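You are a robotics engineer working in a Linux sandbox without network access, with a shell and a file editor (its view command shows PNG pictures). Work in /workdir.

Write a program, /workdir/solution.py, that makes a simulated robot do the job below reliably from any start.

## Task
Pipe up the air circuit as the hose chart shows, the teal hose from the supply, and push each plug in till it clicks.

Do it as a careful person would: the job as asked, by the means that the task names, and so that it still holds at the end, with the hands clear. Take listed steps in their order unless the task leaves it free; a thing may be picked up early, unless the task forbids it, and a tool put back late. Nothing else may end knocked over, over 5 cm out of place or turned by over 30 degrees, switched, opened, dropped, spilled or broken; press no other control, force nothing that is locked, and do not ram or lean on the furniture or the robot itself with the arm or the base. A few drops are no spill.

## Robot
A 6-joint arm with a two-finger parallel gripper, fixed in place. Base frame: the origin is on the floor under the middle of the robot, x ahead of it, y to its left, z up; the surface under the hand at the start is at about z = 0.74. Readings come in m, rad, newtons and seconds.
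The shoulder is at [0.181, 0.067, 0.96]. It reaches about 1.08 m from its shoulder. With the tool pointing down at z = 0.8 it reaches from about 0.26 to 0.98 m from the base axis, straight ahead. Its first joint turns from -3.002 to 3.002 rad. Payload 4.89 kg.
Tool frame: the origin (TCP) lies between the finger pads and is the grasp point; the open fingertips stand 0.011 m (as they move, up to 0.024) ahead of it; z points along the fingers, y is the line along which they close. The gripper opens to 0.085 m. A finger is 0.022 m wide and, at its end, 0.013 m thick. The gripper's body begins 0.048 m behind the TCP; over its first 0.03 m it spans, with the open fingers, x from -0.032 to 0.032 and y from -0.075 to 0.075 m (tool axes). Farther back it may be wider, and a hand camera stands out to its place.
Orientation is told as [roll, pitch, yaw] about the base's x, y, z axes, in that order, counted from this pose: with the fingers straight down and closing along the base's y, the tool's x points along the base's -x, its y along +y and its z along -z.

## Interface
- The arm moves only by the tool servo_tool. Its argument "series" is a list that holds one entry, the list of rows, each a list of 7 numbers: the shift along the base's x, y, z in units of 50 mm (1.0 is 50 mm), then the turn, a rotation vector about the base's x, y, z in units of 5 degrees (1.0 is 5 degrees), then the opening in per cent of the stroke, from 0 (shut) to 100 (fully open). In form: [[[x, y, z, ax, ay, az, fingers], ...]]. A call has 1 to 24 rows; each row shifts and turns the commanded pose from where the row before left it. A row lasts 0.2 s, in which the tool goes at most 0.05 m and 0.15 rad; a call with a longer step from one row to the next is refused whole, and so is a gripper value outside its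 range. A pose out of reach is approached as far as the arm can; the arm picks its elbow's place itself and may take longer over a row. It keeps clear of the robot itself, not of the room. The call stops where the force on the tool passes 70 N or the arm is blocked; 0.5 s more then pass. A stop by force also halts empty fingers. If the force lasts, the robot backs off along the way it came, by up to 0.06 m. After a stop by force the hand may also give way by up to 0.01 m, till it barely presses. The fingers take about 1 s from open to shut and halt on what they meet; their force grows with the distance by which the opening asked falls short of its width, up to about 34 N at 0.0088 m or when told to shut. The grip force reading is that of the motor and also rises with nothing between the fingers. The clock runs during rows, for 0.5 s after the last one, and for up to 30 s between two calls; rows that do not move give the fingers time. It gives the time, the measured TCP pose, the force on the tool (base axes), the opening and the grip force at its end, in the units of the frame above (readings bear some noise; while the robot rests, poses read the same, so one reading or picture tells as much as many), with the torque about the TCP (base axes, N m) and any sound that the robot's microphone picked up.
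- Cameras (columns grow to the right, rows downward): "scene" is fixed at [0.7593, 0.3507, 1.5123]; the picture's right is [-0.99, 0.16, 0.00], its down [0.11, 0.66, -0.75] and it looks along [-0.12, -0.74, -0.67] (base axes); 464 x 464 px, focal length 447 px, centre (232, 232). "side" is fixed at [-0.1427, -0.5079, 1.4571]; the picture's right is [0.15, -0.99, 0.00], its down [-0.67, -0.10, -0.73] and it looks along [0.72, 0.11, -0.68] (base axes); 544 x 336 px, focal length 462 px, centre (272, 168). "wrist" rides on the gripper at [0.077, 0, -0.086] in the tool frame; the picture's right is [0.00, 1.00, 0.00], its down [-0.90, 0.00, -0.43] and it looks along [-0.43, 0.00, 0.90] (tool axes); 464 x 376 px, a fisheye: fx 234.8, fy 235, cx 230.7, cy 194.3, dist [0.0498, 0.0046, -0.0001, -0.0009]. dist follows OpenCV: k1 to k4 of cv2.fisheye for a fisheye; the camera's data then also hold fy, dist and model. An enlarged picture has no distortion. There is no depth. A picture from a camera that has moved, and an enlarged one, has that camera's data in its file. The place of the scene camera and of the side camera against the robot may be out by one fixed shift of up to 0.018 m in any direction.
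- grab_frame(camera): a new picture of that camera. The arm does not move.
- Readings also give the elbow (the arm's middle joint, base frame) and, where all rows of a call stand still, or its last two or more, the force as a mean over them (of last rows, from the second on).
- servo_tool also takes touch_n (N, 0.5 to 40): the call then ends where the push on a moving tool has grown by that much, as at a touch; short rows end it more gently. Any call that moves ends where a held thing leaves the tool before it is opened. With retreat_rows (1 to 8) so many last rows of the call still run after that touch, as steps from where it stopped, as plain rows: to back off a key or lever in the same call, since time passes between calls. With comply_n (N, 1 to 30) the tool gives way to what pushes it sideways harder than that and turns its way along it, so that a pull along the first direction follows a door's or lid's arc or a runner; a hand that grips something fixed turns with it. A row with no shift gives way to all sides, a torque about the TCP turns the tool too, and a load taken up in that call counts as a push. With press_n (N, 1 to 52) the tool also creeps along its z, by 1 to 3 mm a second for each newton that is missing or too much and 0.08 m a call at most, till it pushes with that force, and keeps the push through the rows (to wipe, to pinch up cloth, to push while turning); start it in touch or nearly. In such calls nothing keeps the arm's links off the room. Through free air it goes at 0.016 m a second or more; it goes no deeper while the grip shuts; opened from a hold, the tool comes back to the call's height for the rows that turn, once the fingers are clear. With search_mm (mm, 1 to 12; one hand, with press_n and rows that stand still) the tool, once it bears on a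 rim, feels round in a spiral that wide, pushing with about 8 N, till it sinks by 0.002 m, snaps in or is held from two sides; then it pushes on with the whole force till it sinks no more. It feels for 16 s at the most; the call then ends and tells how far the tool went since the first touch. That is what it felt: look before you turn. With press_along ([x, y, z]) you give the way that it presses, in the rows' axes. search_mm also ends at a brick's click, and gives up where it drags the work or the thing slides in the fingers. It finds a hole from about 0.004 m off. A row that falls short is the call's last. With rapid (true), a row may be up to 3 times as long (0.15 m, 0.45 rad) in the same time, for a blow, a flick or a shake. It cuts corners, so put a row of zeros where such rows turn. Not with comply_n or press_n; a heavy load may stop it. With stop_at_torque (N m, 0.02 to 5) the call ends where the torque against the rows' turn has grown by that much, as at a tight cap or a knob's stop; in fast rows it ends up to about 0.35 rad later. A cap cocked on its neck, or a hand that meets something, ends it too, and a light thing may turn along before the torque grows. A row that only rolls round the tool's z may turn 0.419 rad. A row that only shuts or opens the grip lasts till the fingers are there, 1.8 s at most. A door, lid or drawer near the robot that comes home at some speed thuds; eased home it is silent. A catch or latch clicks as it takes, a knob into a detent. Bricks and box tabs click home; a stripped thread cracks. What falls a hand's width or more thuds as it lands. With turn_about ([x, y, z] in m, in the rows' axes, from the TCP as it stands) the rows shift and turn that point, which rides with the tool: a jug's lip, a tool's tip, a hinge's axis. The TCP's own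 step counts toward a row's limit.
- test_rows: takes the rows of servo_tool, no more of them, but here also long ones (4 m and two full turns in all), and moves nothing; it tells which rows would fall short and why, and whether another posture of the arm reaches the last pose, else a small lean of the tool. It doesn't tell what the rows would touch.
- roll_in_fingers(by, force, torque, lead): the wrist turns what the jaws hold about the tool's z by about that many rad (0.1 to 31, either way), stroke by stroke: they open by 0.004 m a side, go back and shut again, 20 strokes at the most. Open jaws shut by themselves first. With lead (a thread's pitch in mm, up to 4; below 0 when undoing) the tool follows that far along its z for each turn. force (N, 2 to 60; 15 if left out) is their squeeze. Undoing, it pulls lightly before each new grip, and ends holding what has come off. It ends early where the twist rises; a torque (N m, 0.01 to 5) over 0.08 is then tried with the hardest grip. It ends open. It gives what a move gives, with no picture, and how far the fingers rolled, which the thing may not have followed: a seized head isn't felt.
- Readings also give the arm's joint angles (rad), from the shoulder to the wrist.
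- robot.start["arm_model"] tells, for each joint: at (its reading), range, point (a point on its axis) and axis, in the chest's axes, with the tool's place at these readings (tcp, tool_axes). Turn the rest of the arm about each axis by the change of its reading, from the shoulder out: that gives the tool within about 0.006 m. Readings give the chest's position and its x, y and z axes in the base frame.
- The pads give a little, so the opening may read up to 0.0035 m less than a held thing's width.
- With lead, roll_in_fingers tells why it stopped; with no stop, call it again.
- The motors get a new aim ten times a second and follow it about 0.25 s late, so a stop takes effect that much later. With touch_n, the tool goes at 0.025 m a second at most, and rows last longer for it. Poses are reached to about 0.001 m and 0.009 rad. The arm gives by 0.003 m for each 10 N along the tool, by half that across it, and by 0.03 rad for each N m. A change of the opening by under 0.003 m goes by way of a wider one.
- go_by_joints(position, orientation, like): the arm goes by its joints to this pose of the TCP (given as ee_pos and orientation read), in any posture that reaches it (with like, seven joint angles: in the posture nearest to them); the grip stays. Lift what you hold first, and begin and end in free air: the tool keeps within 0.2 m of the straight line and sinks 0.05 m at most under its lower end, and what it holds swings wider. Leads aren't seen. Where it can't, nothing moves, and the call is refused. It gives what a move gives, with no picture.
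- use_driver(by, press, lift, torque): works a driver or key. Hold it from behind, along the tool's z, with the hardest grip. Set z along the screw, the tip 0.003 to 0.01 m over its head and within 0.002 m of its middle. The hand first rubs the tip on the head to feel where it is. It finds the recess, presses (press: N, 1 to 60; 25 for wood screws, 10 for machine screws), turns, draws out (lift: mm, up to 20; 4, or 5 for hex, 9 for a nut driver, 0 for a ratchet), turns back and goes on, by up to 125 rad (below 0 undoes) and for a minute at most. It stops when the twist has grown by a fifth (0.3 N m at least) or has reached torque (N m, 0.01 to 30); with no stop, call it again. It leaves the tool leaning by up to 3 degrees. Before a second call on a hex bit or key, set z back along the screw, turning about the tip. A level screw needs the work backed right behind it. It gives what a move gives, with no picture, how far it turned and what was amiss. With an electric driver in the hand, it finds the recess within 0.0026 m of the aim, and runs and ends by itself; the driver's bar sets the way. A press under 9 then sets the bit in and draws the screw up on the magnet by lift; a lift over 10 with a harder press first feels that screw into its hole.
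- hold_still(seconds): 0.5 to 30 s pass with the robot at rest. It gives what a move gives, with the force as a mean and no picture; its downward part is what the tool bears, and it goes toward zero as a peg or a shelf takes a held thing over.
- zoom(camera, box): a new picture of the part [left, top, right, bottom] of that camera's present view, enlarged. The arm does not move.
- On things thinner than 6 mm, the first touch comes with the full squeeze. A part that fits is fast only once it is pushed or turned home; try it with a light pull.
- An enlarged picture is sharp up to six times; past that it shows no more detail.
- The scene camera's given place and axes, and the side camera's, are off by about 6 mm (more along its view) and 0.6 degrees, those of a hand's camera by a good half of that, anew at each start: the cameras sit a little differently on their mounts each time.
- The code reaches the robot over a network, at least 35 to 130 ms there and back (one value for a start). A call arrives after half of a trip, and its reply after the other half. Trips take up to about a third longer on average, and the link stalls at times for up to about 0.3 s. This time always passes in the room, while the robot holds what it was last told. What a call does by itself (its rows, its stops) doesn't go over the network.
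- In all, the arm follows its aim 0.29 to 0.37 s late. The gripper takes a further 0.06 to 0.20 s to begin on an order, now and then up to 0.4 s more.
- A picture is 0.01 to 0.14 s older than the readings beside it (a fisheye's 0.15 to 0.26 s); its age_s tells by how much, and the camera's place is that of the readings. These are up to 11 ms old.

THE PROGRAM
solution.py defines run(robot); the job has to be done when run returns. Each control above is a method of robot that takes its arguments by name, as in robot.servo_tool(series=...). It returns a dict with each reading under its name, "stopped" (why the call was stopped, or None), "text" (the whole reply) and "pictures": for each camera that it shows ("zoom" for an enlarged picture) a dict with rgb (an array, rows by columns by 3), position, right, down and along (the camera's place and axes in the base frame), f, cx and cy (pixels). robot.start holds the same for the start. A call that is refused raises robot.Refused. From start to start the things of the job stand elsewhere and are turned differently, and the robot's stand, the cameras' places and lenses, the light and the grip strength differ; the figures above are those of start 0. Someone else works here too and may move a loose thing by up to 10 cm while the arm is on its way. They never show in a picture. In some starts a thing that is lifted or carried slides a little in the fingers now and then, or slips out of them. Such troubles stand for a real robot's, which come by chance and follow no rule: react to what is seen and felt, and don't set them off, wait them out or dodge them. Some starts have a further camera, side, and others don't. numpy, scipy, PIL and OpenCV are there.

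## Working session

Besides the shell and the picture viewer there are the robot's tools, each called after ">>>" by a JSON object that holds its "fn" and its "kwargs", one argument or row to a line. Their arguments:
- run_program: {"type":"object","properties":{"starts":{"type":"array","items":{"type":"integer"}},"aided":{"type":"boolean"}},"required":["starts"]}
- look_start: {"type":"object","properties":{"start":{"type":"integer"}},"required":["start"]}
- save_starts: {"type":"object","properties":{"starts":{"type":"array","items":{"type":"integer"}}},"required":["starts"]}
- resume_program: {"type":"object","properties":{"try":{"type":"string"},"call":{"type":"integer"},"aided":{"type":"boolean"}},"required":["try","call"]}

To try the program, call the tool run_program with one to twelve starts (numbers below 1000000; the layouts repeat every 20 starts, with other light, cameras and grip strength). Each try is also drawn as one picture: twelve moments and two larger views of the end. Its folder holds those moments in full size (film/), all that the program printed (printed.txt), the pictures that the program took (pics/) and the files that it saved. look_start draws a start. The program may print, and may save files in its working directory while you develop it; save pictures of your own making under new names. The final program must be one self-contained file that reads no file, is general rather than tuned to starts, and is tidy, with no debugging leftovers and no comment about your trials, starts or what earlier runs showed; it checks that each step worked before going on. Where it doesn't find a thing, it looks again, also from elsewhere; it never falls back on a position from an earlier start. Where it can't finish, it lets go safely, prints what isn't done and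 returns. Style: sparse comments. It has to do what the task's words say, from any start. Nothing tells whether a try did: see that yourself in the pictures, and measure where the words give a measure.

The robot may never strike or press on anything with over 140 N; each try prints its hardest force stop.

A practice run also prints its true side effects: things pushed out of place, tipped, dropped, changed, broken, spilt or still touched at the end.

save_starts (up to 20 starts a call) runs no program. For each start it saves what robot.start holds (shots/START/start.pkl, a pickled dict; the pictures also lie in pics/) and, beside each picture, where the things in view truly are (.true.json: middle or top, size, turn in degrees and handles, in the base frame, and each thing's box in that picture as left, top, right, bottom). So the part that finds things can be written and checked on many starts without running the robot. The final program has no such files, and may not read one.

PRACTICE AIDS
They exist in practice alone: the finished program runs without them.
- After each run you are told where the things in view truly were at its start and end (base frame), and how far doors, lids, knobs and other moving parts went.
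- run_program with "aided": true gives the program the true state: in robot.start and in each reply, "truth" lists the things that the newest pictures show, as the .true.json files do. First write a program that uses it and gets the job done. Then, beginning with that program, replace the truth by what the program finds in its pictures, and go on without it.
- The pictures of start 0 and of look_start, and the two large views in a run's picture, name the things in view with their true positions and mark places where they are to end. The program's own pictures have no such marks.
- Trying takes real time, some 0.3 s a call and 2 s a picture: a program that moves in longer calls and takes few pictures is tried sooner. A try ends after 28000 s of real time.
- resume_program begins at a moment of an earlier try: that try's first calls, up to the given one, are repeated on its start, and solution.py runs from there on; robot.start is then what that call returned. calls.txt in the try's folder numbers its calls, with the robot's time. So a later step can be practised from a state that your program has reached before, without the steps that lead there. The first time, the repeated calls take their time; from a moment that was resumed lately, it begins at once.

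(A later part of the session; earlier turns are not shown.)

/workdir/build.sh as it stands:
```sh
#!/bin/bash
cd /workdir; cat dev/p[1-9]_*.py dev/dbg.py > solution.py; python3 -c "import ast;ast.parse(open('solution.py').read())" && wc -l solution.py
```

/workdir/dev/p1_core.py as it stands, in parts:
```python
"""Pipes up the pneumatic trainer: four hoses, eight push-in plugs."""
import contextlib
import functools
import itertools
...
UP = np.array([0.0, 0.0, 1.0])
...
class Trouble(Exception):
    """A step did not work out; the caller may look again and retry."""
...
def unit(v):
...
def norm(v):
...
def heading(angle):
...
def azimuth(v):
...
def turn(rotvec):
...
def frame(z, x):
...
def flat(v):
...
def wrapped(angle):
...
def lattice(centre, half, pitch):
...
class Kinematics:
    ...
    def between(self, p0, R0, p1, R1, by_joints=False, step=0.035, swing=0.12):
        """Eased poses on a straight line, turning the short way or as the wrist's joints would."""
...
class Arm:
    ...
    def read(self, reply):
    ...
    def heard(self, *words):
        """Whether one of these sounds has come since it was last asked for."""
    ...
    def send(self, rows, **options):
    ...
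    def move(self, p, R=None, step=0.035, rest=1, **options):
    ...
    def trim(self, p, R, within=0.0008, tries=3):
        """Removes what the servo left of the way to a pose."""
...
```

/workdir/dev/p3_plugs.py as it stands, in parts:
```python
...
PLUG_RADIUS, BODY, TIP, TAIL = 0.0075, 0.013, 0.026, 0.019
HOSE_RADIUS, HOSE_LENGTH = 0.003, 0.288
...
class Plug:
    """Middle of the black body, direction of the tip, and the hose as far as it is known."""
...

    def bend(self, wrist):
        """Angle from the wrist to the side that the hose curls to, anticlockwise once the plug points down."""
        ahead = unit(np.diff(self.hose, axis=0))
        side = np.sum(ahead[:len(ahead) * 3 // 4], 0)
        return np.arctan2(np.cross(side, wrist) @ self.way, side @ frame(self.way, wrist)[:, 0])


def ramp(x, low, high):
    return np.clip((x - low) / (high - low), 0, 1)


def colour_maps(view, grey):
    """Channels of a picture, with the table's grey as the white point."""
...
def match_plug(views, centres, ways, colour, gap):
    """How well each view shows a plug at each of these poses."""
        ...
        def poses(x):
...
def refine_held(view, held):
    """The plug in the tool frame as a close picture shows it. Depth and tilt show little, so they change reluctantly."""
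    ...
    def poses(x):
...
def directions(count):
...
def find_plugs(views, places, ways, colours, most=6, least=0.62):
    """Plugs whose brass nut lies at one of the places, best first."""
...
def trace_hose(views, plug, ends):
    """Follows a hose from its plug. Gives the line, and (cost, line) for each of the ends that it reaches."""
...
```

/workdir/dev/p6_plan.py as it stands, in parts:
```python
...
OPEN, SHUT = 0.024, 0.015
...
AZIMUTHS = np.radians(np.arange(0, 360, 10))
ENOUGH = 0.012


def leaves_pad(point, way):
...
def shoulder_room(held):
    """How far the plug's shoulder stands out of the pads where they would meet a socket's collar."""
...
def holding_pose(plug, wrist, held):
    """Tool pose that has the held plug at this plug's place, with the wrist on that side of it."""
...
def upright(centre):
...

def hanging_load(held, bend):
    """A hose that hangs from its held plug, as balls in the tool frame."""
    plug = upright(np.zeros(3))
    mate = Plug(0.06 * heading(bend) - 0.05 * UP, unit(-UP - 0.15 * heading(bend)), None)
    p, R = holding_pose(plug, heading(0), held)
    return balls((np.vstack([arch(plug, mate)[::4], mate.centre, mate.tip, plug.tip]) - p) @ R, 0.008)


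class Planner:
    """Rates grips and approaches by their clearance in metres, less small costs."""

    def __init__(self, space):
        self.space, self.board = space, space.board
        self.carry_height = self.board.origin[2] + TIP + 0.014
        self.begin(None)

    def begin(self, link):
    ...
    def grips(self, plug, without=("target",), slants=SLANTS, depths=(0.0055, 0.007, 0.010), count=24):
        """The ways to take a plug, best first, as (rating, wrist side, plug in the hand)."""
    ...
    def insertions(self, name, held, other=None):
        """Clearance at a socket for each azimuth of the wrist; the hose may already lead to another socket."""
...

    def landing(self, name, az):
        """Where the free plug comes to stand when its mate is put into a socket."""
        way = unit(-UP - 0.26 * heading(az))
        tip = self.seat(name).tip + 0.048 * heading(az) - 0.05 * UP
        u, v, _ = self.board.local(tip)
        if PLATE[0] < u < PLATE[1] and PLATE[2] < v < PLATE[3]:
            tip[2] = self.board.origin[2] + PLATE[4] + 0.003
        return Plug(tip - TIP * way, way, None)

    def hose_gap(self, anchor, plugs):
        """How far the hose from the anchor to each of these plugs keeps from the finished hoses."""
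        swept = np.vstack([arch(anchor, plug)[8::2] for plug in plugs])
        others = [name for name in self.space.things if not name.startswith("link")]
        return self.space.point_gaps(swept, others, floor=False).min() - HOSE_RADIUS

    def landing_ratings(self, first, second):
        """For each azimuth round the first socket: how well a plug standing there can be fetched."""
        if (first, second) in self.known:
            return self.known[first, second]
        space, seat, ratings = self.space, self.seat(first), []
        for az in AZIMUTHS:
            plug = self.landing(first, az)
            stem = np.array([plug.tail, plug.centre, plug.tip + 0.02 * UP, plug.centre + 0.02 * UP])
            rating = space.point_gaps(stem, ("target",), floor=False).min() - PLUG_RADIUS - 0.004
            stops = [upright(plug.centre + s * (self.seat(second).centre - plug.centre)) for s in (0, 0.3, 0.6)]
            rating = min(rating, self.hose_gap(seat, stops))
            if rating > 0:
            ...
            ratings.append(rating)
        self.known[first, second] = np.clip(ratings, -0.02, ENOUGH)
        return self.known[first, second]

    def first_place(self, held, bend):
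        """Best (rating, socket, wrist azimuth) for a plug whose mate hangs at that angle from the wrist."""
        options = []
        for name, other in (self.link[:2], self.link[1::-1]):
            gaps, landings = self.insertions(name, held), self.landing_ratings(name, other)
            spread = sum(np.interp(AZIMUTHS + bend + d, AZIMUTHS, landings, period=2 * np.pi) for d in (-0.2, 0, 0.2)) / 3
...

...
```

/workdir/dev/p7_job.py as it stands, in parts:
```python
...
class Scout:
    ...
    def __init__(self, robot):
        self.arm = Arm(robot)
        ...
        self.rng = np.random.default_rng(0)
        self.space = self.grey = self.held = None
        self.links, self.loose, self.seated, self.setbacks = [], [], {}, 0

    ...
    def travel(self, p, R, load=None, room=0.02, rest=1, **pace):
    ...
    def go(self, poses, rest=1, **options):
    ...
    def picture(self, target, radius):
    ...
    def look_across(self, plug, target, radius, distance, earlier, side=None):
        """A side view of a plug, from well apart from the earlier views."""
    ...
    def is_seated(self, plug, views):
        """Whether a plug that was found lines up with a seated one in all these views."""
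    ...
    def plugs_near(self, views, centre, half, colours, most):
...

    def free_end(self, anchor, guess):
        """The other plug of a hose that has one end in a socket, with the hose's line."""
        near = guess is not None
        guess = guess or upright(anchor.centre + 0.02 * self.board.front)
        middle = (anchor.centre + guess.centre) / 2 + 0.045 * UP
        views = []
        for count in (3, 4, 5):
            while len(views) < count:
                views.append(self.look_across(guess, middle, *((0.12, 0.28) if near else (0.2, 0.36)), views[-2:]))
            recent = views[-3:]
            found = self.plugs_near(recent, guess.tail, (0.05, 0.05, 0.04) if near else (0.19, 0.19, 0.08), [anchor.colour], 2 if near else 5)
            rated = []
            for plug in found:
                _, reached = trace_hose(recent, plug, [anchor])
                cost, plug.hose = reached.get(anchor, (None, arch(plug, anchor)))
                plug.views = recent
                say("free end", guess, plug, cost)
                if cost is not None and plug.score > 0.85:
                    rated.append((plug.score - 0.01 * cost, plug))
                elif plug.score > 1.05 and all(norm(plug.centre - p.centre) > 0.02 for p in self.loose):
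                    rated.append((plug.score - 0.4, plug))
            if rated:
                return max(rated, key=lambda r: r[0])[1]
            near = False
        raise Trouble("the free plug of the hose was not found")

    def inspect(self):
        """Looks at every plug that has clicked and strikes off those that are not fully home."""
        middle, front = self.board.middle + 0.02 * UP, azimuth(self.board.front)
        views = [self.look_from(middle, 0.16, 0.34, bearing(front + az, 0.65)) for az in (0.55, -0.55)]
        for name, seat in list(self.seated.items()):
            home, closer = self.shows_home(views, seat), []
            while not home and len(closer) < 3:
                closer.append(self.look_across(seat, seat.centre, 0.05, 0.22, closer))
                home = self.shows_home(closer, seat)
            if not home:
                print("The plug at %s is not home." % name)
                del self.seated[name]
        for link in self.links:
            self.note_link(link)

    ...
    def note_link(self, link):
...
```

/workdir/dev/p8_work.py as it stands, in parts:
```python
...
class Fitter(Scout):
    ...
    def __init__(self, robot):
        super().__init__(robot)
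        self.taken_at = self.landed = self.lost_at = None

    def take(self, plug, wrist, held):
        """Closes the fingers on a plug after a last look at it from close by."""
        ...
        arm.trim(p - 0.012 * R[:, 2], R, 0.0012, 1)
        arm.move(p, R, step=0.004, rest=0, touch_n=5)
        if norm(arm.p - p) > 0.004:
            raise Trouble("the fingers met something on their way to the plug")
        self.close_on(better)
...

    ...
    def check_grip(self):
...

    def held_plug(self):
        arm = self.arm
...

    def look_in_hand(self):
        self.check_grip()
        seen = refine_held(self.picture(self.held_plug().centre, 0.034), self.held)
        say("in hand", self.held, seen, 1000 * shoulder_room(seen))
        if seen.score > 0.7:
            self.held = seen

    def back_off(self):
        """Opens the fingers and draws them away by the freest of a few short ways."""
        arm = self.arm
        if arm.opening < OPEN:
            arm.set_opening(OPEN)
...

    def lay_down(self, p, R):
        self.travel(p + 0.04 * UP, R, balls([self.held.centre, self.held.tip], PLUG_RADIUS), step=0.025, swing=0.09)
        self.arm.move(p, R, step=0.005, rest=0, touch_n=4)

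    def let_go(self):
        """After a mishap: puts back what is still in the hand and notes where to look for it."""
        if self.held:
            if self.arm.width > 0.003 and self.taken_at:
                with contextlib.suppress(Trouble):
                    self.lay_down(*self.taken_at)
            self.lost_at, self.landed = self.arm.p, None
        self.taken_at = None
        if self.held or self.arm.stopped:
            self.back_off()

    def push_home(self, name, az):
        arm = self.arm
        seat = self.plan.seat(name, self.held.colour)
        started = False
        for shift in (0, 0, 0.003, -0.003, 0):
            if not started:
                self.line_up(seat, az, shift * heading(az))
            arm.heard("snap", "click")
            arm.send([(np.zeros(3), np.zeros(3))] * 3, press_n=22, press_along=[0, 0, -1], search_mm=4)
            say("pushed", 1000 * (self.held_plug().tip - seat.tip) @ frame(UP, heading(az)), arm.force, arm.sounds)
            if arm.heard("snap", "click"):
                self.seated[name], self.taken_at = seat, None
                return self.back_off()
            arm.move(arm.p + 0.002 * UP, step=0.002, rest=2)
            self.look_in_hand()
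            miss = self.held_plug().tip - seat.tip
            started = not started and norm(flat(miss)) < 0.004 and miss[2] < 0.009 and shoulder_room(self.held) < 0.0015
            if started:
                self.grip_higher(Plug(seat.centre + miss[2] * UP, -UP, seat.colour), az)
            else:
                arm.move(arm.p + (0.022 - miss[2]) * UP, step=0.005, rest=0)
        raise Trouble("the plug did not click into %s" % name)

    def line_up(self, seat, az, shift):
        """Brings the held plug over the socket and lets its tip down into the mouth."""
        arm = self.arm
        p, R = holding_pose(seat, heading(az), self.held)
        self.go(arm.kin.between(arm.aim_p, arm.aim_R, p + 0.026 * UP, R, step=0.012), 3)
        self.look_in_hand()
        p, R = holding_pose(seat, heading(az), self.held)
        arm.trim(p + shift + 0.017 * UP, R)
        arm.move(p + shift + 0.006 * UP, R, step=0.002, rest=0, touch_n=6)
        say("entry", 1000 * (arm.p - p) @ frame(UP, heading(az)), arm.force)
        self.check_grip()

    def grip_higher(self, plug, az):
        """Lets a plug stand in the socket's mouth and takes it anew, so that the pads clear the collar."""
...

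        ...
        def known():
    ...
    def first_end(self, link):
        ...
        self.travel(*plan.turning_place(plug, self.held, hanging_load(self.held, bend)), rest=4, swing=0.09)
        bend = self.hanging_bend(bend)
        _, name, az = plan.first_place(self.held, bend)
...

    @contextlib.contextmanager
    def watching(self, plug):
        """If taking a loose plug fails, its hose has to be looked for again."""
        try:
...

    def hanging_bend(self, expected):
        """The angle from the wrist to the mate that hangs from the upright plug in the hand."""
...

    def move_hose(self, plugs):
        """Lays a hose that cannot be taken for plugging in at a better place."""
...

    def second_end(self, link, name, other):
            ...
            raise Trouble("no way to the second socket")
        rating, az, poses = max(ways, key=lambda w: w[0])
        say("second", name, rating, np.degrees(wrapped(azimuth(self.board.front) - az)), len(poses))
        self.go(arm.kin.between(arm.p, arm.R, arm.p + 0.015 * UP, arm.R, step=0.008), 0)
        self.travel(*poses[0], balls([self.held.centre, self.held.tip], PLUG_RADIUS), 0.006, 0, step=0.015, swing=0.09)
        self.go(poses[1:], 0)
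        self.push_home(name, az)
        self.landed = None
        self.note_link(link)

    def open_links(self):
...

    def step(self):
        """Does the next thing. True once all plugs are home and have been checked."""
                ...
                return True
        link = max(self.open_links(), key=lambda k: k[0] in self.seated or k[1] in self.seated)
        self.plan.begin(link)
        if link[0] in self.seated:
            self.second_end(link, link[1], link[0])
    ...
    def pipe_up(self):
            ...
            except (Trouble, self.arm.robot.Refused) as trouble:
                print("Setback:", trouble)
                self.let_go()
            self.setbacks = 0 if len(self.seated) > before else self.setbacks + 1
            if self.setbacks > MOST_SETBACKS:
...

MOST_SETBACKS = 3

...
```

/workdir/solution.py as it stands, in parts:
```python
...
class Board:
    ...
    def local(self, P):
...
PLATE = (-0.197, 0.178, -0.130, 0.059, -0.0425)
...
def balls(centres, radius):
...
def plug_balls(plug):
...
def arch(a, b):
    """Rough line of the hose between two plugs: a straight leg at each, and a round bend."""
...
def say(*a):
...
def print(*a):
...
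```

```bash
cd /workdir; python3 - <<'E'
def sub(path, pairs):
    s=open(path).read()
    for a,b in pairs:
        if isinstance(a,tuple):
            i,j=s.index(a[0]),s.index(a[1]); s=s[:i]+b+s[j:]
        else:
            assert a in s,(path,a); s=s.replace(a,b)
    open(path,'w').write(s)
sub('dev/p3_plugs.py',[(("    def bend(self, wrist):","def ramp("),'''    def bend(self, wrist):
        """Angle from the wrist to the side that the hose curls to, anticlockwise once the plug points down."""
        ahead = unit(np.diff(self.hose, axis=0))
        side = np.sum(ahead[:len(ahead) * 3 // 4], 0)
        return np.arctan2(np.cross(side, wrist) @ self.way, side @ frame(self.way, wrist)[:, 0])

    def curl(self):
        """How far the hose lies over to the mate's side. With little, the mate would hang right under this plug."""
        return (self.hose.mean(0) - self.centre) @ frame(self.way, self.hose[-1] - self.centre)[:, 0]


''')])
sub('dev/p6_plan.py',[
("ENOUGH = 0.012\n","ENOUGH = 0.012\nPLAIN_HANG = Plug(np.array([0.051, 0.0, -0.049]), unit([-0.25, 0.0, -1.0]), None)\n"),
(("def hanging_load(","class Planner"),'''def turned(plug, angle, origin):
    return Plug(origin + turn(UP * angle) @ plug.centre, turn(UP * angle) @ plug.way, None)


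def hanging_load(held, bend, hang=PLAIN_HANG):
    """A hose that hangs from its held plug, as balls in the tool frame."""
    plug, mate = upright(np.zeros(3)), turned(hang, bend, 0)
    p, R = holding_pose(plug, heading(0), held)
    return balls((np.vstack([arch(plug, mate)[::4], mate.centre, mate.tip, plug.tip]) - p) @ R, 0.008)


'''),
(("    def landing(self","    def hose_gap("),'''    def landing(self, name, az, hang):
        """Where the free plug comes to stand when its mate is put into a socket."""
        plug = turned(hang, az, self.seat(name).centre + max(0.036 - hang.centre[0], 0) * heading(az))
        u, v, _ = self.board.local(plug.tip)
        floor = self.board.origin[2] + PLATE[4] if PLATE[0] < u < PLATE[1] and PLATE[2] < v < PLATE[3] else self.board.table
        return Plug(plug.centre + max(floor + 0.003 - plug.tip[2], 0) * UP, plug.way, None)

'''),
("def landing_ratings(self, first, second):","def landing_ratings(self, first, second, hang):"),
("if (first, second) in self.known:\n            return self.known[first, second]","if (first, hang) in self.known:\n            return self.known[first, hang]"),
("plug = self.landing(first, az)\n","plug = self.landing(first, az, hang)\n"),
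("        self.known[first, second] = np.clip(ratings, -0.02, ENOUGH)\n        return self.known[first, second]","        self.known[first, hang] = np.clip(ratings, -0.02, ENOUGH)\n        return self.known[first, hang]"),
("def first_place(self, held, bend):","def first_place(self, held, bend, hang=PLAIN_HANG):"),
("self.landing_ratings(name, other)","self.landing_ratings(name, other, hang)"),
])
sub('dev/p7_job.py',[
(("    def free_end(","    def inspect("),'''    def free_end(self, anchor, guess):
        """The other plug of a hose that has one end in a socket, with the hose's line."""
        near, guess, views = guess is not None, guess or upright(anchor.centre + 0.02 * self.board.front), []
        for count in range(3, 7):
            middle = (anchor.centre + guess.centre) / 2 + 0.045 * UP
            while len(views) < count:
                views.append(self.look_across(guess, middle, *((0.12, 0.28) if near else (0.19, 0.34)), views[-2:]))
            line = trace_hose(views, anchor, [])[0]
            traced = len(line) * 0.005 > HOSE_LENGTH
            regions = [(guess.tail, (0.05, 0.05, 0.04))] if near else [(anchor.centre, (0.19, 0.19, 0.08))]
            if traced and not (near and norm(line[-1] - guess.tail) < 0.025):
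                regions.append((line[-1], (0.025,) * 3))
            rated = []
            for plug in [p for region in regions for p in self.plugs_near(views, *region, [anchor.colour], 3)]:
                cost, plug.hose = trace_hose(views, plug, [anchor])[1].get(anchor, (None, arch(plug, anchor)))
                fits = match_plug(views, plug.centre[None], plug.way[None], plug.colour, 1.5)[:, 0]
                plug.views = [v for v, fit in zip(views, fits) if fit > 0.85][-3:]
                say("free end", guess, plug, cost, fits, traced)
                if cost is not None or plug.score > 1.1 and all(norm(plug.centre - p.centre) > 0.02 for p in self.loose):
                    rated.append((plug.score - 0.02 * (cost or 25), plug))
            best = max(rated, key=lambda r: r[0], default=(0, None))[1]
            if best and len(best.views) > 1 and best.score > 0.9:
                return best
            near = bool(best) or traced
            if near:
                way = unit(line[-1] - line[-4])
                guess = best or Plug(line[-1] + TAIL * way, way, None)
        raise Trouble("the free plug of the hose was not found")

    def hanging_mate(self):
        """The mate that hangs from the upright plug in the hand: its angle from the wrist, and its pose turned back by that."""
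        plug = self.held_plug()
        view = self.picture(plug.tip - 0.01 * UP, 0.11)
        places = lattice(plug.centre - 0.03 * UP, (0.085, 0.085, 0.045), 0.003)
        places = places[norm(np.cross(unit(places - view.at), plug.tail - view.at)) > 0.016]
        for mate in find_plugs([view], places, directions(300)[210:], [plug.colour], 3, 1.15):
            offset = mate.centre - plug.centre
            say("hangs", 1000 * offset @ frame(UP, -self.arm.R[:, 2]), mate.way, mate.score)
            if norm(offset) < 0.11 and not self.is_seated(mate, [view]):
                return wrapped(azimuth(offset) - azimuth(-self.arm.R[:, 2])), turned(Plug(offset, mate.way, None), -azimuth(offset), 0)
        return None

    def held_plug(self):
        arm = self.arm
        return Plug(arm.p + arm.R @ self.held.centre, arm.R @ self.held.way, self.held.colour)

'''),
])
sub('dev/p8_work.py',[
("        self.taken_at = self.landed = self.lost_at = None\n","        self.taken_at = self.landed = self.lost_at = None\n        self.swing, self.failures = [], collections.Counter()\n"),
('''        arm.move(p, R, step=0.004, rest=0, touch_n=5)
        if norm(arm.p - p) > 0.004:
''','''        if not arm.move(p, R, step=0.004, rest=0, touch_n=5) and norm(arm.p - p) > 0.002 and norm(arm.force) < 2:
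            arm.move(p, R, step=0.002, rest=0, touch_n=5)
        if norm(arm.p - p) > 0.004:
'''),
(("    def held_plug(self):","    def back_off("),'''    def look_in_hand(self):
        """Measures the plug between the pads. True if it has slid."""
        self.check_grip()
        seen = refine_held(self.picture(self.held_plug().centre, 0.04), self.held)
        say("in hand", self.held, seen, 1000 * shoulder_room(seen))
        if seen.score < 1.0:
            raise Trouble("the plug sits askew in the fingers")
        slid, self.held = norm(seen.tip - self.held.tip) > 0.0045, seen
        return slid

'''),
(("    def lay_down(","    def grip_higher("),'''    def lay_down(self, p, R):
        self.travel(p + 0.04 * UP, R, balls([self.held.centre, self.held.tip], PLUG_RADIUS), step=0.025, swing=0.09)
        self.arm.move(p, R, step=0.005, rest=0, touch_n=3)

    def put_back(self):
        """Takes the hose back to where it came from. If only the hose is pinched, its plug hangs lower."""
        arm = self.arm
        spare = (0.008 if arm.width > 0.013 else 0.04) * UP
        if not self.swing:
            return self.lay_down(self.taken_at[0] + spare, self.taken_at[1])
        back = [(p + spare, R) for p, R in self.swing[int(np.argmin([norm(flat(p - arm.p)) for p, _ in self.swing]))::-1]]
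        self.go(arm.kin.between(arm.p, arm.R, *back[0], step=0.01) + back[1:], touch_n=5)
        if arm.width > 0.013:
            arm.move(self.taken_at[0] + 2 * spare, self.taken_at[1], step=0.005, rest=0, touch_n=3)

    def let_go(self):
        """After a mishap: puts back what is still in the hand and notes where to look for it."""
        if self.held:
            if self.arm.width > 0.002 and self.taken_at:
                with contextlib.suppress(Trouble):
                    self.put_back()
            else:
                self.landed = None
            self.lost_at = self.arm.p
        self.taken_at, self.swing = None, []
        if self.held or self.arm.stopped:
            self.back_off()

    def push_home(self, name, az, other=None):
        arm = self.arm
        seat = self.plan.seat(name, self.held.colour)
        still, inside = [(np.zeros(3), np.zeros(3))], False
        for shift in (0, 0, 0.003, -0.003, 0):
            arm.heard("snap", "click")
            if inside:
                arm.send(still * 8, press_n=24, press_along=[0, 0, -1])
            else:
                az = self.line_up(name, az, other, shift)
                arm.send(still * 3, press_n=22, press_along=[0, 0, -1], search_mm=4)
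            say("pushed", 1000 * (self.held_plug().tip - seat.tip) @ frame(UP, heading(az)), arm.force, arm.sounds)
            if arm.heard("snap", "click"):
                self.seated[name], self.taken_at, self.swing = seat, None, []
                return self.back_off()
            arm.move(arm.p + 0.002 * UP, step=0.002, rest=2)
            self.look_in_hand()
            miss = self.held_plug().tip - seat.tip
            inside = not inside and norm(flat(miss)) < 0.004 and miss[2] < 0.009
            if not inside:
                arm.move(arm.p + (0.026 - miss[2]) * UP, step=0.005, rest=0)
            elif shoulder_room(self.held) < 0.0005:
                self.grip_higher(Plug(seat.centre + miss[2] * UP, -UP, seat.colour), az)
        raise Trouble("the plug did not click into %s" % name)

    def line_up(self, name, az, other, shift):
        """Brings the held plug over the socket and lets its tip down into the mouth. Gives the wrist's azimuth."""
        arm, seat = self.arm, self.plan.seat(name)
        for _ in range(4):
            self.check_grip()
            gaps = self.plan.insertions(name, self.held, other)
            choice = np.minimum(gaps, 0.003) - 0.005 * np.abs(wrapped(AZIMUTHS - az))
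            if choice.max() < -0.002 or gaps[choice.argmax()] < -0.001:
                raise Trouble("the socket cannot be reached with this grip")
            az = AZIMUTHS[choice.argmax()]
            p, R = holding_pose(seat, heading(az), self.held)
            self.go(arm.kin.between(arm.aim_p, arm.aim_R, p + 0.024 * UP, R, step=0.012), 3)
            if not self.look_in_hand():
                break
        p, R = holding_pose(seat, heading(az), self.held)
        arm.trim(p + shift * heading(az) + 0.017 * UP, R)
        arm.move(p + shift * heading(az) + 0.006 * UP, R, step=0.002, rest=0, touch_n=6)
        say("entry", 1000 * (arm.p - p) @ frame(UP, heading(az)), arm.force)
        self.check_grip()
        return az

'''),
("        options = []\n        for rating, wrist, held in self.plan.grips(plug):\n            onward","        tangle += 0.5 * np.clip(0.018 - plug.curl(), 0, 0.03)\n        options = []\n        for rating, wrist, held in self.plan.grips(plug):\n            onward"),
(("        bend = self.hanging_bend(bend)","    @contextlib.contextmanager\n    def watching"),'''        self.look_in_hand()
        bend, hang = self.hanging_mate() or (bend, PLAIN_HANG)
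        _, name, az = plan.first_place(self.held, bend, hang)
        if name is None:
            raise Trouble("the socket cannot be reached with this grip")
        say("first", name, np.degrees(wrapped(azimuth(self.board.front) - az)), np.degrees(bend))
        p, R = holding_pose(plan.seat(name), heading(az), self.held)
        # A mate that hangs close is kept on its side of the socket by coming in low from there.
        aside = np.clip(3 * (0.042 - hang.centre[0]), 0, 0.04) * heading(az + bend)
        if self.space.gaps((p + aside + 0.024 * UP)[None], R[None], SHUT)[0] < 0.002:
            aside = 0 * aside
        self.travel(p + aside + 0.075 * UP, R, hanging_load(self.held, bend, hang), rest=3, step=0.028, swing=0.1)
        if aside.any():
            self.go(arm.kin.between(arm.aim_p, R, p + aside + 0.024 * UP, R, step=0.012), 0)
        self.push_home(name, az)
        self.landed = plan.landing(name, az + bend, hang)
        self.note_link(link)
        self.space.things["own hose"] = np.vstack([plug_balls(self.landed), balls(arch(self.seated[name], self.landed), 0.008)])

'''),
(("    def hanging_bend(","    def move_hose("),''),
("        rating, az, poses = max(ways, key=lambda w: w[0])\n","        rating, az, poses = max(ways, key=lambda w: w[0])\n"),
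("        self.go(poses[1:], 0)\n        self.push_home(name, az)\n","        self.swing = poses\n        self.go(poses[1:], 0)\n        self.push_home(name, az, other)\n"),
("        link = max(self.open_links(), key=lambda k: k[0] in self.seated or k[1] in self.seated)\n        self.plan.begin(link)\n",
'''        link = min(self.open_links(), key=lambda k: (self.failures[k] // 5, not set(k[:2]) & set(self.seated)))
        if link != self.plan.link:
            self.set_aside(self.plan.link)
        self.plan.begin(link)
'''),
("    def step(self):",'''    def set_aside(self, link):
        """An unfinished hose becomes one of the things in the way."""
        things, self.landed = self.space.things, None
        if link in self.open_links() and "own hose" in things:
            things["link " + link[0]] = np.vstack([things.get("link " + link[0], balls([], 0)), things.pop("own hose"), things["target"]])

    def step(self):'''),
('''                print("Setback:", trouble)
''','''                print("Setback:", trouble)
                self.failures[self.plan and self.plan.link] += 1
'''),
("MOST_SETBACKS = 3","MOST_SETBACKS = 4"),
])
sub('dev/p7_job.py',[("self.space = self.grey = self.held = None","self.space = self.plan = self.grey = self.held = None")])
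sub('dev/p1_core.py',[("import contextlib\n","import collections\nimport contextlib\n")])
E
./build.sh; python3 -m pyflakes solution.py 2>/dev/null | head; python3 - <<'E'
import numpy as np
src=open('/workdir/solution.py').read(); g={'__name__':'x'}; exec(src,g); print('ok')
E
```

```text
1869 solution.py
ok
```

>>> {"fn": "run_program", "kwargs": {
  "starts": [1,5,2,3,6,7,8,9,10,11,12,13],
  "aided": true
}}

```text
start 1: the program ran to its end; ended at 540 s after 220 calls; force stops 0; side effects: none; picture: runs/017_start1/film.png
truly, at the start (base frame, m): teal hose middle [0.606, -0.093, 0.744]; hose plug middle [0.557, -0.038, 0.747], turned -145.0 degrees; hose plug middle [0.508, -0.072, 0.747], turned -145.0 degrees; yellow hose middle [0.802, -0.13, 0.744]; hose plug middle [0.782, -0.036, 0.747], turned -150.0 degrees; hose plug middle [0.73, -0.066, 0.747], turned -150.0 degrees; yellow hose middle [0.286, -0.425, 0.744]; hose plug middle [0.22, -0.355, 0.747], turned -119.0 degrees; hose plug middle [0.192, -0.408, 0.747], turned -119.0 degrees; yellow hose middle [0.315, -0.566, 0.744]; hose plug middle [0.241, -0.505, 0.747], turned -111.0 degrees; hose plug middle [0.219, -0.561, 0.747], turned -111.0 degrees; hose chart middle [0.66, -0.532, 0.873], turned -125.0 degrees
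truly, at the end (base frame, m): teal hose middle [0.552, -0.211, 0.897]; hose plug middle [0.537, -0.247, 0.822], turned -92.0 degrees; hose plug middle [0.601, -0.184, 0.822], turned -149.0 degrees; yellow hose middle [0.487, -0.372, 0.907]; hose plug middle [0.487, -0.424, 0.822], turned 77.0 degrees; hose plug middle [0.474, -0.312, 0.822], turned -60.0 degrees; yellow hose middle [0.582, -0.326, 0.911]; hose plug middle [0.558, -0.353, 0.822], turned 35.0 degrees; hose plug middle [0.611, -0.301, 0.822], turned -71.0 degrees; yellow hose middle [0.587, -0.271, 0.903]; hose plug middle [0.506, -0.279, 0.822], turned 140.0 degrees; hose plug middle [0.661, -0.251, 0.822], turned 35.0 degrees
All hoses are plugged in as the chart shows.
real 770 s, cpu 107 s, pics 49, seated 8

start 5: the program ran to its end; ended at 527 s after 217 calls; force stops 0; side effects: none; picture: runs/017_start5/film.png
truly, at the start (base frame, m): teal hose middle [0.684, -0.192, 0.744]; hose plug middle [0.652, -0.105, 0.747], turned -141.0 degrees; hose plug middle [0.602, -0.139, 0.747], turned -140.0 degrees; yellow hose middle [0.868, -0.262, 0.744]; hose plug middle [0.802, -0.193, 0.747], turned -118.0 degrees; hose plug middle [0.773, -0.246, 0.747], turned -118.0 degrees; yellow hose middle [0.307, -0.602, 0.744]; hose plug middle [0.262, -0.518, 0.747], turned -133.0 degrees; hose plug middle [0.221, -0.561, 0.747], turned -133.0 degrees; yellow hose middle [0.326, -0.726, 0.744]; hose plug middle [0.278, -0.644, 0.747], turned -131.0 degrees; hose plug middle [0.238, -0.689, 0.747], turned -131.0 degrees
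truly, at the end (base frame, m): teal hose middle [0.605, -0.321, 0.911]; hose plug middle [0.573, -0.353, 0.822], turned 150.0 degrees; hose plug middle [0.636, -0.29, 0.822], turned 59.0 degrees; yellow hose middle [0.52, -0.471, 0.91]; hose plug middle [0.509, -0.417, 0.822], turned -77.0 degrees; hose plug middle [0.523, -0.53, 0.822], turned -22.0 degrees; yellow hose middle [0.621, -0.434, 0.91]; hose plug middle [0.594, -0.46, 0.821], turned -2.0 degrees; hose plug middle [0.647, -0.407, 0.822], turned -70.0 degrees; yellow hose middle [0.625, -0.379, 0.904]; hose plug middle [0.696, -0.357, 0.822], turned -148.0 degrees; hose plug middle [0.541, -0.385, 0.822], turned -62.0 degrees
All hoses are plugged in as the chart shows.
real 772 s, cpu 98 s, pics 50, seated 8

start 2: the program ran to its end; ended at 413 s after 168 calls; force stops 0; side effects: none; picture: runs/017_start2/film.png
truly, at the start (base frame, m): teal hose middle [0.705, -0.001, 0.751]; hose plug middle [0.62, 0.048, 0.747], turned -96.0 degrees; hose plug middle [0.613, -0.012, 0.747], turned -96.0 degrees; yellow hose middle [0.747, -0.017, 0.744]; hose plug middle [0.748, 0.079, 0.747], turned -162.0 degrees; hose plug middle [0.691, 0.061, 0.747], turned -162.0 degrees; yellow hose middle [0.318, -0.427, 0.744]; hose plug middle [0.321, -0.33, 0.747], turned -149.0 degrees; hose plug middle [0.271, -0.363, 0.747], turned -148.0 degrees; yellow hose middle [0.32, -0.571, 0.744]; hose plug middle [0.252, -0.504, 0.747], turned -116.0 degrees; hose plug middle [0.225, -0.558, 0.747], turned -116.0 degrees
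truly, at the end (base frame, m): teal hose middle [0.719, 0.068, 0.744]; hose plug middle [0.627, 0.055, 0.749], turned -60.0 degrees; hose plug middle [0.638, 0.034, 0.748], turned -78.0 degrees; yellow hose middle [0.487, -0.362, 0.905]; hose plug middle [0.488, -0.424, 0.822], turned -91.0 degrees; hose plug middle [0.473, -0.311, 0.822], turned 168.0 degrees; yellow hose middle [0.573, -0.257, 0.891]; hose plug middle [0.506, -0.279, 0.822], turned 179.0 degrees; hose plug middle [0.661, -0.251, 0.822], turned 88.0 degrees; yellow hose middle [0.583, -0.327, 0.911]; hose plug middle [0.558, -0.353, 0.822], turned 47.0 degrees; hose plug middle [0.611, -0.301, 0.822], turned -70.0 degrees
Setback: the plug is not where it was seen
Setback: the hose is out of reach
Setback: the hose is out of reach
Setback: the hose is out of reach
Setback: the hose is out of reach
Not done: the teal hose from P to AIR.
real 655 s, cpu 86 s, pics 39, seated 6

start 3: the program ran to its end; ended at 412 s after 161 calls; force stops 0; side effects: none; picture: runs/017_start3/film.png
truly, at the start (base frame, m): teal hose middle [0.719, -0.193, 0.752]; hose plug middle [0.679, -0.116, 0.748], turned 13.0 degrees; hose plug middle [0.66, -0.13, 0.749], turned 56.0 degrees; yellow hose middle [0.803, -0.08, 0.744]; hose plug middle [0.805, 0.014, 0.747], turned -163.0 degrees; hose plug middle [0.749, -0.001, 0.747], turned -163.0 degrees; yellow hose middle [0.303, -0.509, 0.744]; hose plug middle [0.323, -0.416, 0.747], turned -174.0 degrees; hose plug middle [0.263, -0.422, 0.747], turned -174.0 degrees; yellow hose middle [0.356, -0.682, 0.744]; hose plug middle [0.325, -0.592, 0.747], turned -142.0 degrees; hose plug middle [0.277, -0.629, 0.747], turned -142.0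 degrees
truly, at the end (base frame, m): teal hose middle [0.719, -0.193, 0.752]; hose plug middle [0.679, -0.116, 0.748], turned 13.0 degrees; hose plug middle [0.66, -0.13, 0.749], turned 56.0 degrees; yellow hose middle [0.621, -0.363, 0.911]; hose plug middle [0.594, -0.389, 0.822], turned 15.0 degrees; hose plug middle [0.647, -0.336, 0.822], turned -72.0 degrees; yellow hose middle [0.625, -0.309, 0.903]; hose plug middle [0.696, -0.286, 0.822], turned -152.0 degrees; hose plug middle [0.542, -0.314, 0.822], turned -43.0 degrees; yellow hose middle [0.522, -0.406, 0.908]; hose plug middle [0.523, -0.459, 0.822], turned 75.0 degrees; hose plug middle [0.509, -0.347, 0.822], turned -49.0 degrees; hose chart middle [0.814, -0.481, 0.873], turned -148.0 degrees
Setback: the hose is out of reach
Setback: the hose is out of reach
Setback: the hose is out of reach
Setback: the hose is out of reach
Setback: the hose is out of reach
Not done: the teal hose from P to AIR.
real 617 s, cpu 78 s, pics 37, seated 6

start 6: the program ran to its end; ended at 665 s after 251 calls; force stops 0; side effects: none; picture: runs/017_start6/film.png
truly, at the start (base frame, m): teal hose middle [0.653, -0.169, 0.744]; hose plug middle [0.588, -0.143, 0.747], turned -121.0 degrees; hose plug middle [0.557, -0.195, 0.747], turned -120.0 degrees; yellow hose middle [0.879, -0.288, 0.744]; hose plug middle [0.88, -0.193, 0.747], turned -162.0 degrees; hose plug middle [0.823, -0.211, 0.747], turned -162.0 degrees; yellow hose middle [0.432, -0.435, 0.775]; hose plug middle [0.363, -0.382, 0.747], turned -100.0 degrees; hose plug middle [0.352, -0.441, 0.747], turned -101.0 degrees; yellow hose middle [0.382, -0.613, 0.744]; hose plug middle [0.343, -0.525, 0.747], turned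 -138.0 degrees; hose plug middle [0.299, -0.565, 0.747], turned -138.0 degrees
truly, at the end (base frame, m): teal hose middle [0.687, -0.177, 0.846]; hose plug middle [0.694, -0.203, 0.762], turned -96.0 degrees; hose plug middle [0.672, -0.254, 0.822], turned -97.0 degrees; yellow hose middle [0.559, -0.443, 0.907]; hose plug middle [0.559, -0.495, 0.822], turned 72.0 degrees; hose plug middle [0.544, -0.382, 0.822], turned -66.0 degrees; yellow hose middle [0.676, -0.35, 0.891]; hose plug middle [0.577, -0.35, 0.822], turned -170.0 degrees; hose plug middle [0.732, -0.321, 0.822], turned 47.0 degrees; yellow hose middle [0.654, -0.397, 0.911]; hose plug middle [0.629, -0.424, 0.822], turned 37.0 degrees; hose plug middle [0.682, -0.371, 0.822], turned -69.0 degrees; hose chart middle [0.786, -0.56, 0.873], turned -126.0 degrees
Setback: the plug is no longer where it was
Setback: the plug is no longer where it was
Setback: the plug is no longer where it was
Setback: the free plug cannot be reached
Setback: the free plug of the hose was not found
Not done: the teal hose from P to AIR.
real 962 s, cpu 153 s, pics 66, seated 7

start 7: the program ran to its end; ended at 440 s after 166 calls; force stops 0; side effects: none; picture: runs/017_start7/film.png
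truly, at the start (base frame, m): teal hose middle [0.786, -0.161, 0.744]; hose plug middle [0.708, -0.116, 0.747], turned -109.0 degrees; hose plug middle [0.688, -0.173, 0.747], turned -108.0 degrees; yellow hose middle [1.053, -0.191, 0.744]; hose plug middle [1.02, -0.101, 0.747], turned -142.0 degrees; hose plug middle [0.973, -0.138, 0.747], turned -142.0 degrees; yellow hose middle [0.514, -0.546, 0.759]; hose plug middle [0.431, -0.498, 0.747], turned -96.0 degrees; hose plug middle [0.423, -0.557, 0.748], turned -97.0 degrees; yellow hose middle [0.4, -0.536, 0.744]; hose plug middle [0.344, -0.458, 0.747], turned -126.0 degrees; hose plug middle [0.309, -0.507, 0.747], turned -126.0 degrees
truly, at the end (base frame, m): teal hose middle [0.786, -0.161, 0.744]; hose plug middle [0.708, -0.116, 0.747], turned -109.0 degrees; hose plug middle [0.688, -0.173, 0.747], turned -108.0 degrees; yellow hose middle [0.73, -0.343, 0.902]; hose plug middle [0.648, -0.349, 0.822], turned 162.0 degrees; hose plug middle [0.802, -0.321, 0.822], turned 35.0 degrees; yellow hose middle [0.508, -0.553, 0.749]; hose plug middle [0.432, -0.499, 0.75], turned -104.0 degrees; hose plug middle [0.425, -0.525, 0.748], turned -122.0 degrees; yellow hose middle [0.726, -0.398, 0.911]; hose plug middle [0.7, -0.424, 0.822], turned 10.0 degrees; hose plug middle [0.753, -0.371, 0.822], turned -69.0 degrees; hose chart middle [0.828, -0.618, 0.873], turned -128.0 degrees
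Setback: the fingers met something on their way to the plug
Setback: the plug is no longer where it was
Setback: the hose is out of reach
Setback: the hose is out of reach
Setback: the hose is out of reach
Setback: the hose is out of reach
Setback: the hose is out of reach
Setback: the hose is out of reach
Not done: the yellow hose from B to PULL.
Not done: the teal hose from P to AIR.
real 646 s, cpu 108 s, pics 42, seated 4

start 8: the program ran to its end; ended at 867 s after 279 calls; force stops 0; side effects: none; picture: runs/017_start8/film.png
truly, at the start (base frame, m): teal hose middle [0.678, -0.102, 0.748]; hose plug middle [0.63, -0.081, 0.747], turned -137.0 degrees; hose plug middle [0.585, -0.121, 0.747], turned -137.0 degrees; yellow hose middle [0.937, -0.11, 0.744]; hose plug middle [0.864, -0.048, 0.747], turned -112.0 degrees; hose plug middle [0.842, -0.104, 0.747], turned -112.0 degrees; yellow hose middle [0.394, -0.424, 0.744]; hose plug middle [0.384, -0.328, 0.747], turned -139.0 degrees; hose plug middle [0.339, -0.368, 0.747], turned -139.0 degrees; yellow hose middle [0.309, -0.49, 0.744]; hose plug middle [0.258, -0.408, 0.747], turned -130.0 degrees; hose plug middle [0.22, -0.455, 0.747], turned -130.0 degrees
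truly, at the end (base frame, m): teal hose middle [0.641, -0.258, 0.862]; hose plug middle [0.608, -0.247, 0.822], turned 161.0 degrees; hose plug middle [0.64, -0.265, 0.78], turned -171.0 degrees; yellow hose middle [0.557, -0.372, 0.907]; hose plug middle [0.558, -0.424, 0.822], turned 77.0 degrees; hose plug middle [0.544, -0.312, 0.822], turned -60.0 degrees; yellow hose middle [0.645, -0.259, 0.892]; hose plug middle [0.577, -0.279, 0.822], turned -171.0 degrees; hose plug middle [0.731, -0.251, 0.822], turned 81.0 degrees; yellow hose middle [0.654, -0.325, 0.912]; hose plug middle [0.629, -0.353, 0.822], turned 51.0 degrees; hose plug middle [0.682, -0.301, 0.822], turned -60.0 degrees; hose chart middle [0.834, -0.462, 0.873], turned -149.0 degrees
Setback: the free plug of the hose was not found
Setback: the free plug of the hose was not found
Setback: the free plug of the hose was not found
Setback: the free plug of the hose was not found
Setback: the free plug of the hose was not found
Not done: the teal hose from P to AIR.
real 1188 s, cpu 299 s, pics 75, seated 7

start 9: the program ran to its end; ended at 565 s after 230 calls; force stops 0; side effects: none; picture: runs/017_start9/film.png
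truly, at the start (base frame, m): teal hose middle [0.808, -0.061, 0.744]; hose plug middle [0.784, 0.031, 0.747], turned -147.0 degrees; hose plug middle [0.734, -0.001, 0.747], turned -147.0 degrees; yellow hose middle [0.918, 0.006, 0.744]; hose plug middle [0.868, 0.087, 0.747], turned -130.0 degrees; hose plug middle [0.829, 0.041, 0.747], turned -130.0 degrees; yellow hose middle [0.443, -0.44, 0.744]; hose plug middle [0.401, -0.354, 0.747], turned -135.0 degrees; hose plug middle [0.358, -0.397, 0.747], turned -135.0 degrees; yellow hose middle [0.416, -0.567, 0.744]; hose plug middle [0.344, -0.504, 0.747], turned -113.0 degrees; hose plug middle [0.321, -0.559, 0.747], turned -113.0 degrees
truly, at the end (base frame, m): teal hose middle [0.713, -0.216, 0.91]; hose plug middle [0.679, -0.247, 0.822], turned 162.0 degrees; hose plug middle [0.743, -0.184, 0.822], turned 67.0 degrees; yellow hose middle [0.627, -0.365, 0.91]; hose plug middle [0.615, -0.311, 0.822], turned -81.0 degrees; hose plug middle [0.629, -0.424, 0.822], turned -24.0 degrees; yellow hose middle [0.725, -0.327, 0.911]; hose plug middle [0.7, -0.353, 0.822], turned 40.0 degrees; hose plug middle [0.753, -0.301, 0.822], turned -68.0 degrees; yellow hose middle [0.731, -0.273, 0.903]; hose plug middle [0.803, -0.251, 0.822], turned -149.0 degrees; hose plug middle [0.647, -0.279, 0.822], turned -53.0 degrees
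Setback: the fingers met something on their way to the plug
All hoses are plugged in as the chart shows.
real 851 s, cpu 121 s, pics 53, seated 8

start 10: the program ran to its end; ended at 576 s after 229 calls; force stops 0; side effects: none; picture: runs/017_start10/film.png
truly, at the start (base frame, m): teal hose middle [0.697, -0.049, 0.744]; hose plug middle [0.693, 0.047, 0.747], turned -159.0 degrees; hose plug middle [0.637, 0.025, 0.747], turned -159.0 degrees; yellow hose middle [0.904, 0.0, 0.744]; hose plug middle [0.824, 0.053, 0.747], turned -105.0 degrees; hose plug middle [0.808, -0.005, 0.747], turned -105.0 degrees; yellow hose middle [0.395, -0.491, 0.748]; hose plug middle [0.341, -0.409, 0.747], turned -117.0 degrees; hose plug middle [0.313, -0.462, 0.747], turned -117.0 degrees; yellow hose middle [0.453, -0.604, 0.744]; hose plug middle [0.444, -0.504, 0.747], turned -137.0 degrees; hose plug middle [0.401, -0.545, 0.747], turned -136.0 degrees
truly, at the end (base frame, m): teal hose middle [0.607, -0.181, 0.91]; hose plug middle [0.573, -0.212, 0.822], turned 166.0 degrees; hose plug middle [0.636, -0.148, 0.822], turned 74.0 degrees; yellow hose middle [0.519, -0.33, 0.91]; hose plug middle [0.509, -0.276, 0.822], turned -73.0 degrees; hose plug middle [0.523, -0.389, 0.822], turned -27.0 degrees; yellow hose middle [0.623, -0.278, 0.909]; hose plug middle [0.594, -0.318, 0.822], turned -158.0 degrees; hose plug middle [0.647, -0.265, 0.822], turned 80.0 degrees; yellow hose middle [0.609, -0.243, 0.899]; hose plug middle [0.696, -0.216, 0.822], turned 162.0 degrees; hose plug middle [0.541, -0.244, 0.822], turned -129.0 degrees
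Setback: the move was cut short (stopped in row 1: the held thing left the tool)
All hoses are plugged in as the chart shows.
real 828 s, cpu 120 s, pics 53, seated 8

start 11: the program ran to its end; ended at 550 s after 217 calls; force stops 0; side effects: none; picture: runs/017_start11/film.png
truly, at the start (base frame, m): teal hose middle [0.773, -0.001, 0.744]; hose plug middle [0.717, 0.076, 0.747], turned -125.0 degrees; hose plug middle [0.682, 0.027, 0.747], turned -125.0 degrees; yellow hose middle [0.928, -0.042, 0.744]; hose plug middle [0.922, 0.053, 0.747], turned -158.0 degrees; hose plug middle [0.866, 0.03, 0.747], turned -158.0 degrees; yellow hose middle [0.421, -0.339, 0.748]; hose plug middle [0.413, -0.247, 0.747], turned -116.0 degrees; hose plug middle [0.386, -0.301, 0.747], turned -116.0 degrees; yellow hose middle [0.428, -0.57, 0.744]; hose plug middle [0.346, -0.52, 0.747], turned -103.0 degrees; hose plug middle [0.332, -0.579, 0.747], turned -103.0 degrees
truly, at the end (base frame, m): teal hose middle [0.675, -0.184, 0.91]; hose plug middle [0.707, -0.148, 0.822], turned 120.0 degrees; hose plug middle [0.643, -0.211, 0.822], turned 172.0 degrees; yellow hose middle [0.694, -0.236, 0.904]; hose plug middle [0.767, -0.215, 0.822], turned -154.0 degrees; hose plug middle [0.612, -0.244, 0.822], turned -60.0 degrees; yellow hose middle [0.621, -0.359, 0.873]; hose plug middle [0.58, -0.276, 0.822], turned -70.0 degrees; hose plug middle [0.594, -0.388, 0.822], turned -80.0 degrees; yellow hose middle [0.69, -0.29, 0.911]; hose plug middle [0.664, -0.317, 0.822], turned 40.0 degrees; hose plug middle [0.718, -0.265, 0.822], turned -70.0 degrees
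All hoses are plugged in as the chart shows.
real 802 s, cpu 107 s, pics 50, seated 8

start 12: the program ran to its end; ended at 782 s after 281 calls; force stops 0; side effects: none; picture: runs/017_start12/film.png
truly, at the start (base frame, m): teal hose middle [0.59, -0.144, 0.745]; hose plug middle [0.575, -0.062, 0.747], turned -167.0 degrees; hose plug middle [0.516, -0.075, 0.747], turned -167.0 degrees; yellow hose middle [0.714, -0.041, 0.744]; hose plug middle [0.648, 0.029, 0.747], turned -118.0 degrees; hose plug middle [0.62, -0.024, 0.747], turned -118.0 degrees; yellow hose middle [0.248, -0.398, 0.749]; hose plug middle [0.225, -0.307, 0.747], turned -109.0 degrees; hose plug middle [0.206, -0.364, 0.747], turned -108.0 degrees; yellow hose middle [0.249, -0.643, 0.744]; hose plug middle [0.237, -0.548, 0.747], turned -155.0 degrees; hose plug middle [0.183, -0.573, 0.747], turned -155.0 degrees
truly, at the end (base frame, m): teal hose middle [0.518, -0.227, 0.901]; hose plug middle [0.531, -0.184, 0.822], turned 100.0 degrees; hose plug middle [0.467, -0.247, 0.822], turned 83.0 degrees; yellow hose middle [0.519, -0.273, 0.902]; hose plug middle [0.59, -0.251, 0.822], turned -126.0 degrees; hose plug middle [0.435, -0.279, 0.822], turned -33.0 degrees; yellow hose middle [0.365, -0.363, 0.87]; hose plug middle [0.418, -0.424, 0.822], turned -151.0 degrees; hose plug middle [0.403, -0.311, 0.822], turned -142.0 degrees; yellow hose middle [0.514, -0.331, 0.911]; hose plug middle [0.541, -0.301, 0.822], turned 112.0 degrees; hose plug middle [0.487, -0.353, 0.822], turned -146.0 degrees
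Setback: the move was cut short (stopped in row 1: the held thing left the tool)
Setback: the plug is no longer where it was
Setback: the plug is no longer where it was
Setback: the plug is no longer where it was
Setback: the fingers do not hold a plug
All hoses are plugged in as the chart shows.
real 1113 s, cpu 164 s, pics 70, seated 8

start 13: the program ran to its end; ended at 547 s after 216 calls; force stops 0; side effects: none; picture: runs/017_start13/film.png
truly, at the start (base frame, m): teal hose middle [0.605, -0.055, 0.744]; hose plug middle [0.553, 0.025, 0.747], turned -131.0 degrees; hose plug middle [0.514, -0.021, 0.747], turned -131.0 degrees; yellow hose middle [0.821, -0.048, 0.744]; hose plug middle [0.746, 0.011, 0.747], turned -110.0 degrees; hose plug middle [0.726, -0.045, 0.747], turned -110.0 degrees; yellow hose middle [0.255, -0.362, 0.745]; hose plug middle [0.215, -0.276, 0.747], turned -138.0 degrees; hose plug middle [0.174, -0.314, 0.747], turned -139.0 degrees; yellow hose middle [0.342, -0.583, 0.744]; hose plug middle [0.262, -0.53, 0.747], turned -105.0 degrees; hose plug middle [0.246, -0.588, 0.747], turned -105.0 degrees
truly, at the end (base frame, m): teal hose middle [0.536, -0.183, 0.91]; hose plug middle [0.566, -0.148, 0.822], turned 141.0 degrees; hose plug middle [0.502, -0.211, 0.822], turned 173.0 degrees; yellow hose middle [0.452, -0.334, 0.905]; hose plug middle [0.453, -0.388, 0.822], turned 19.0 degrees; hose plug middle [0.439, -0.276, 0.822], turned -59.0 degrees; yellow hose middle [0.547, -0.29, 0.912]; hose plug middle [0.523, -0.318, 0.822], turned 50.0 degrees; hose plug middle [0.576, -0.265, 0.822], turned -69.0 degrees; yellow hose middle [0.554, -0.237, 0.904]; hose plug middle [0.626, -0.215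, 0.822], turned -143.0 degrees; hose plug middle [0.471, -0.244, 0.822], turned -52.0 degrees
All hoses are plugged in as the chart shows.
real 813 s, cpu 103 s, pics 50, seated 8
```

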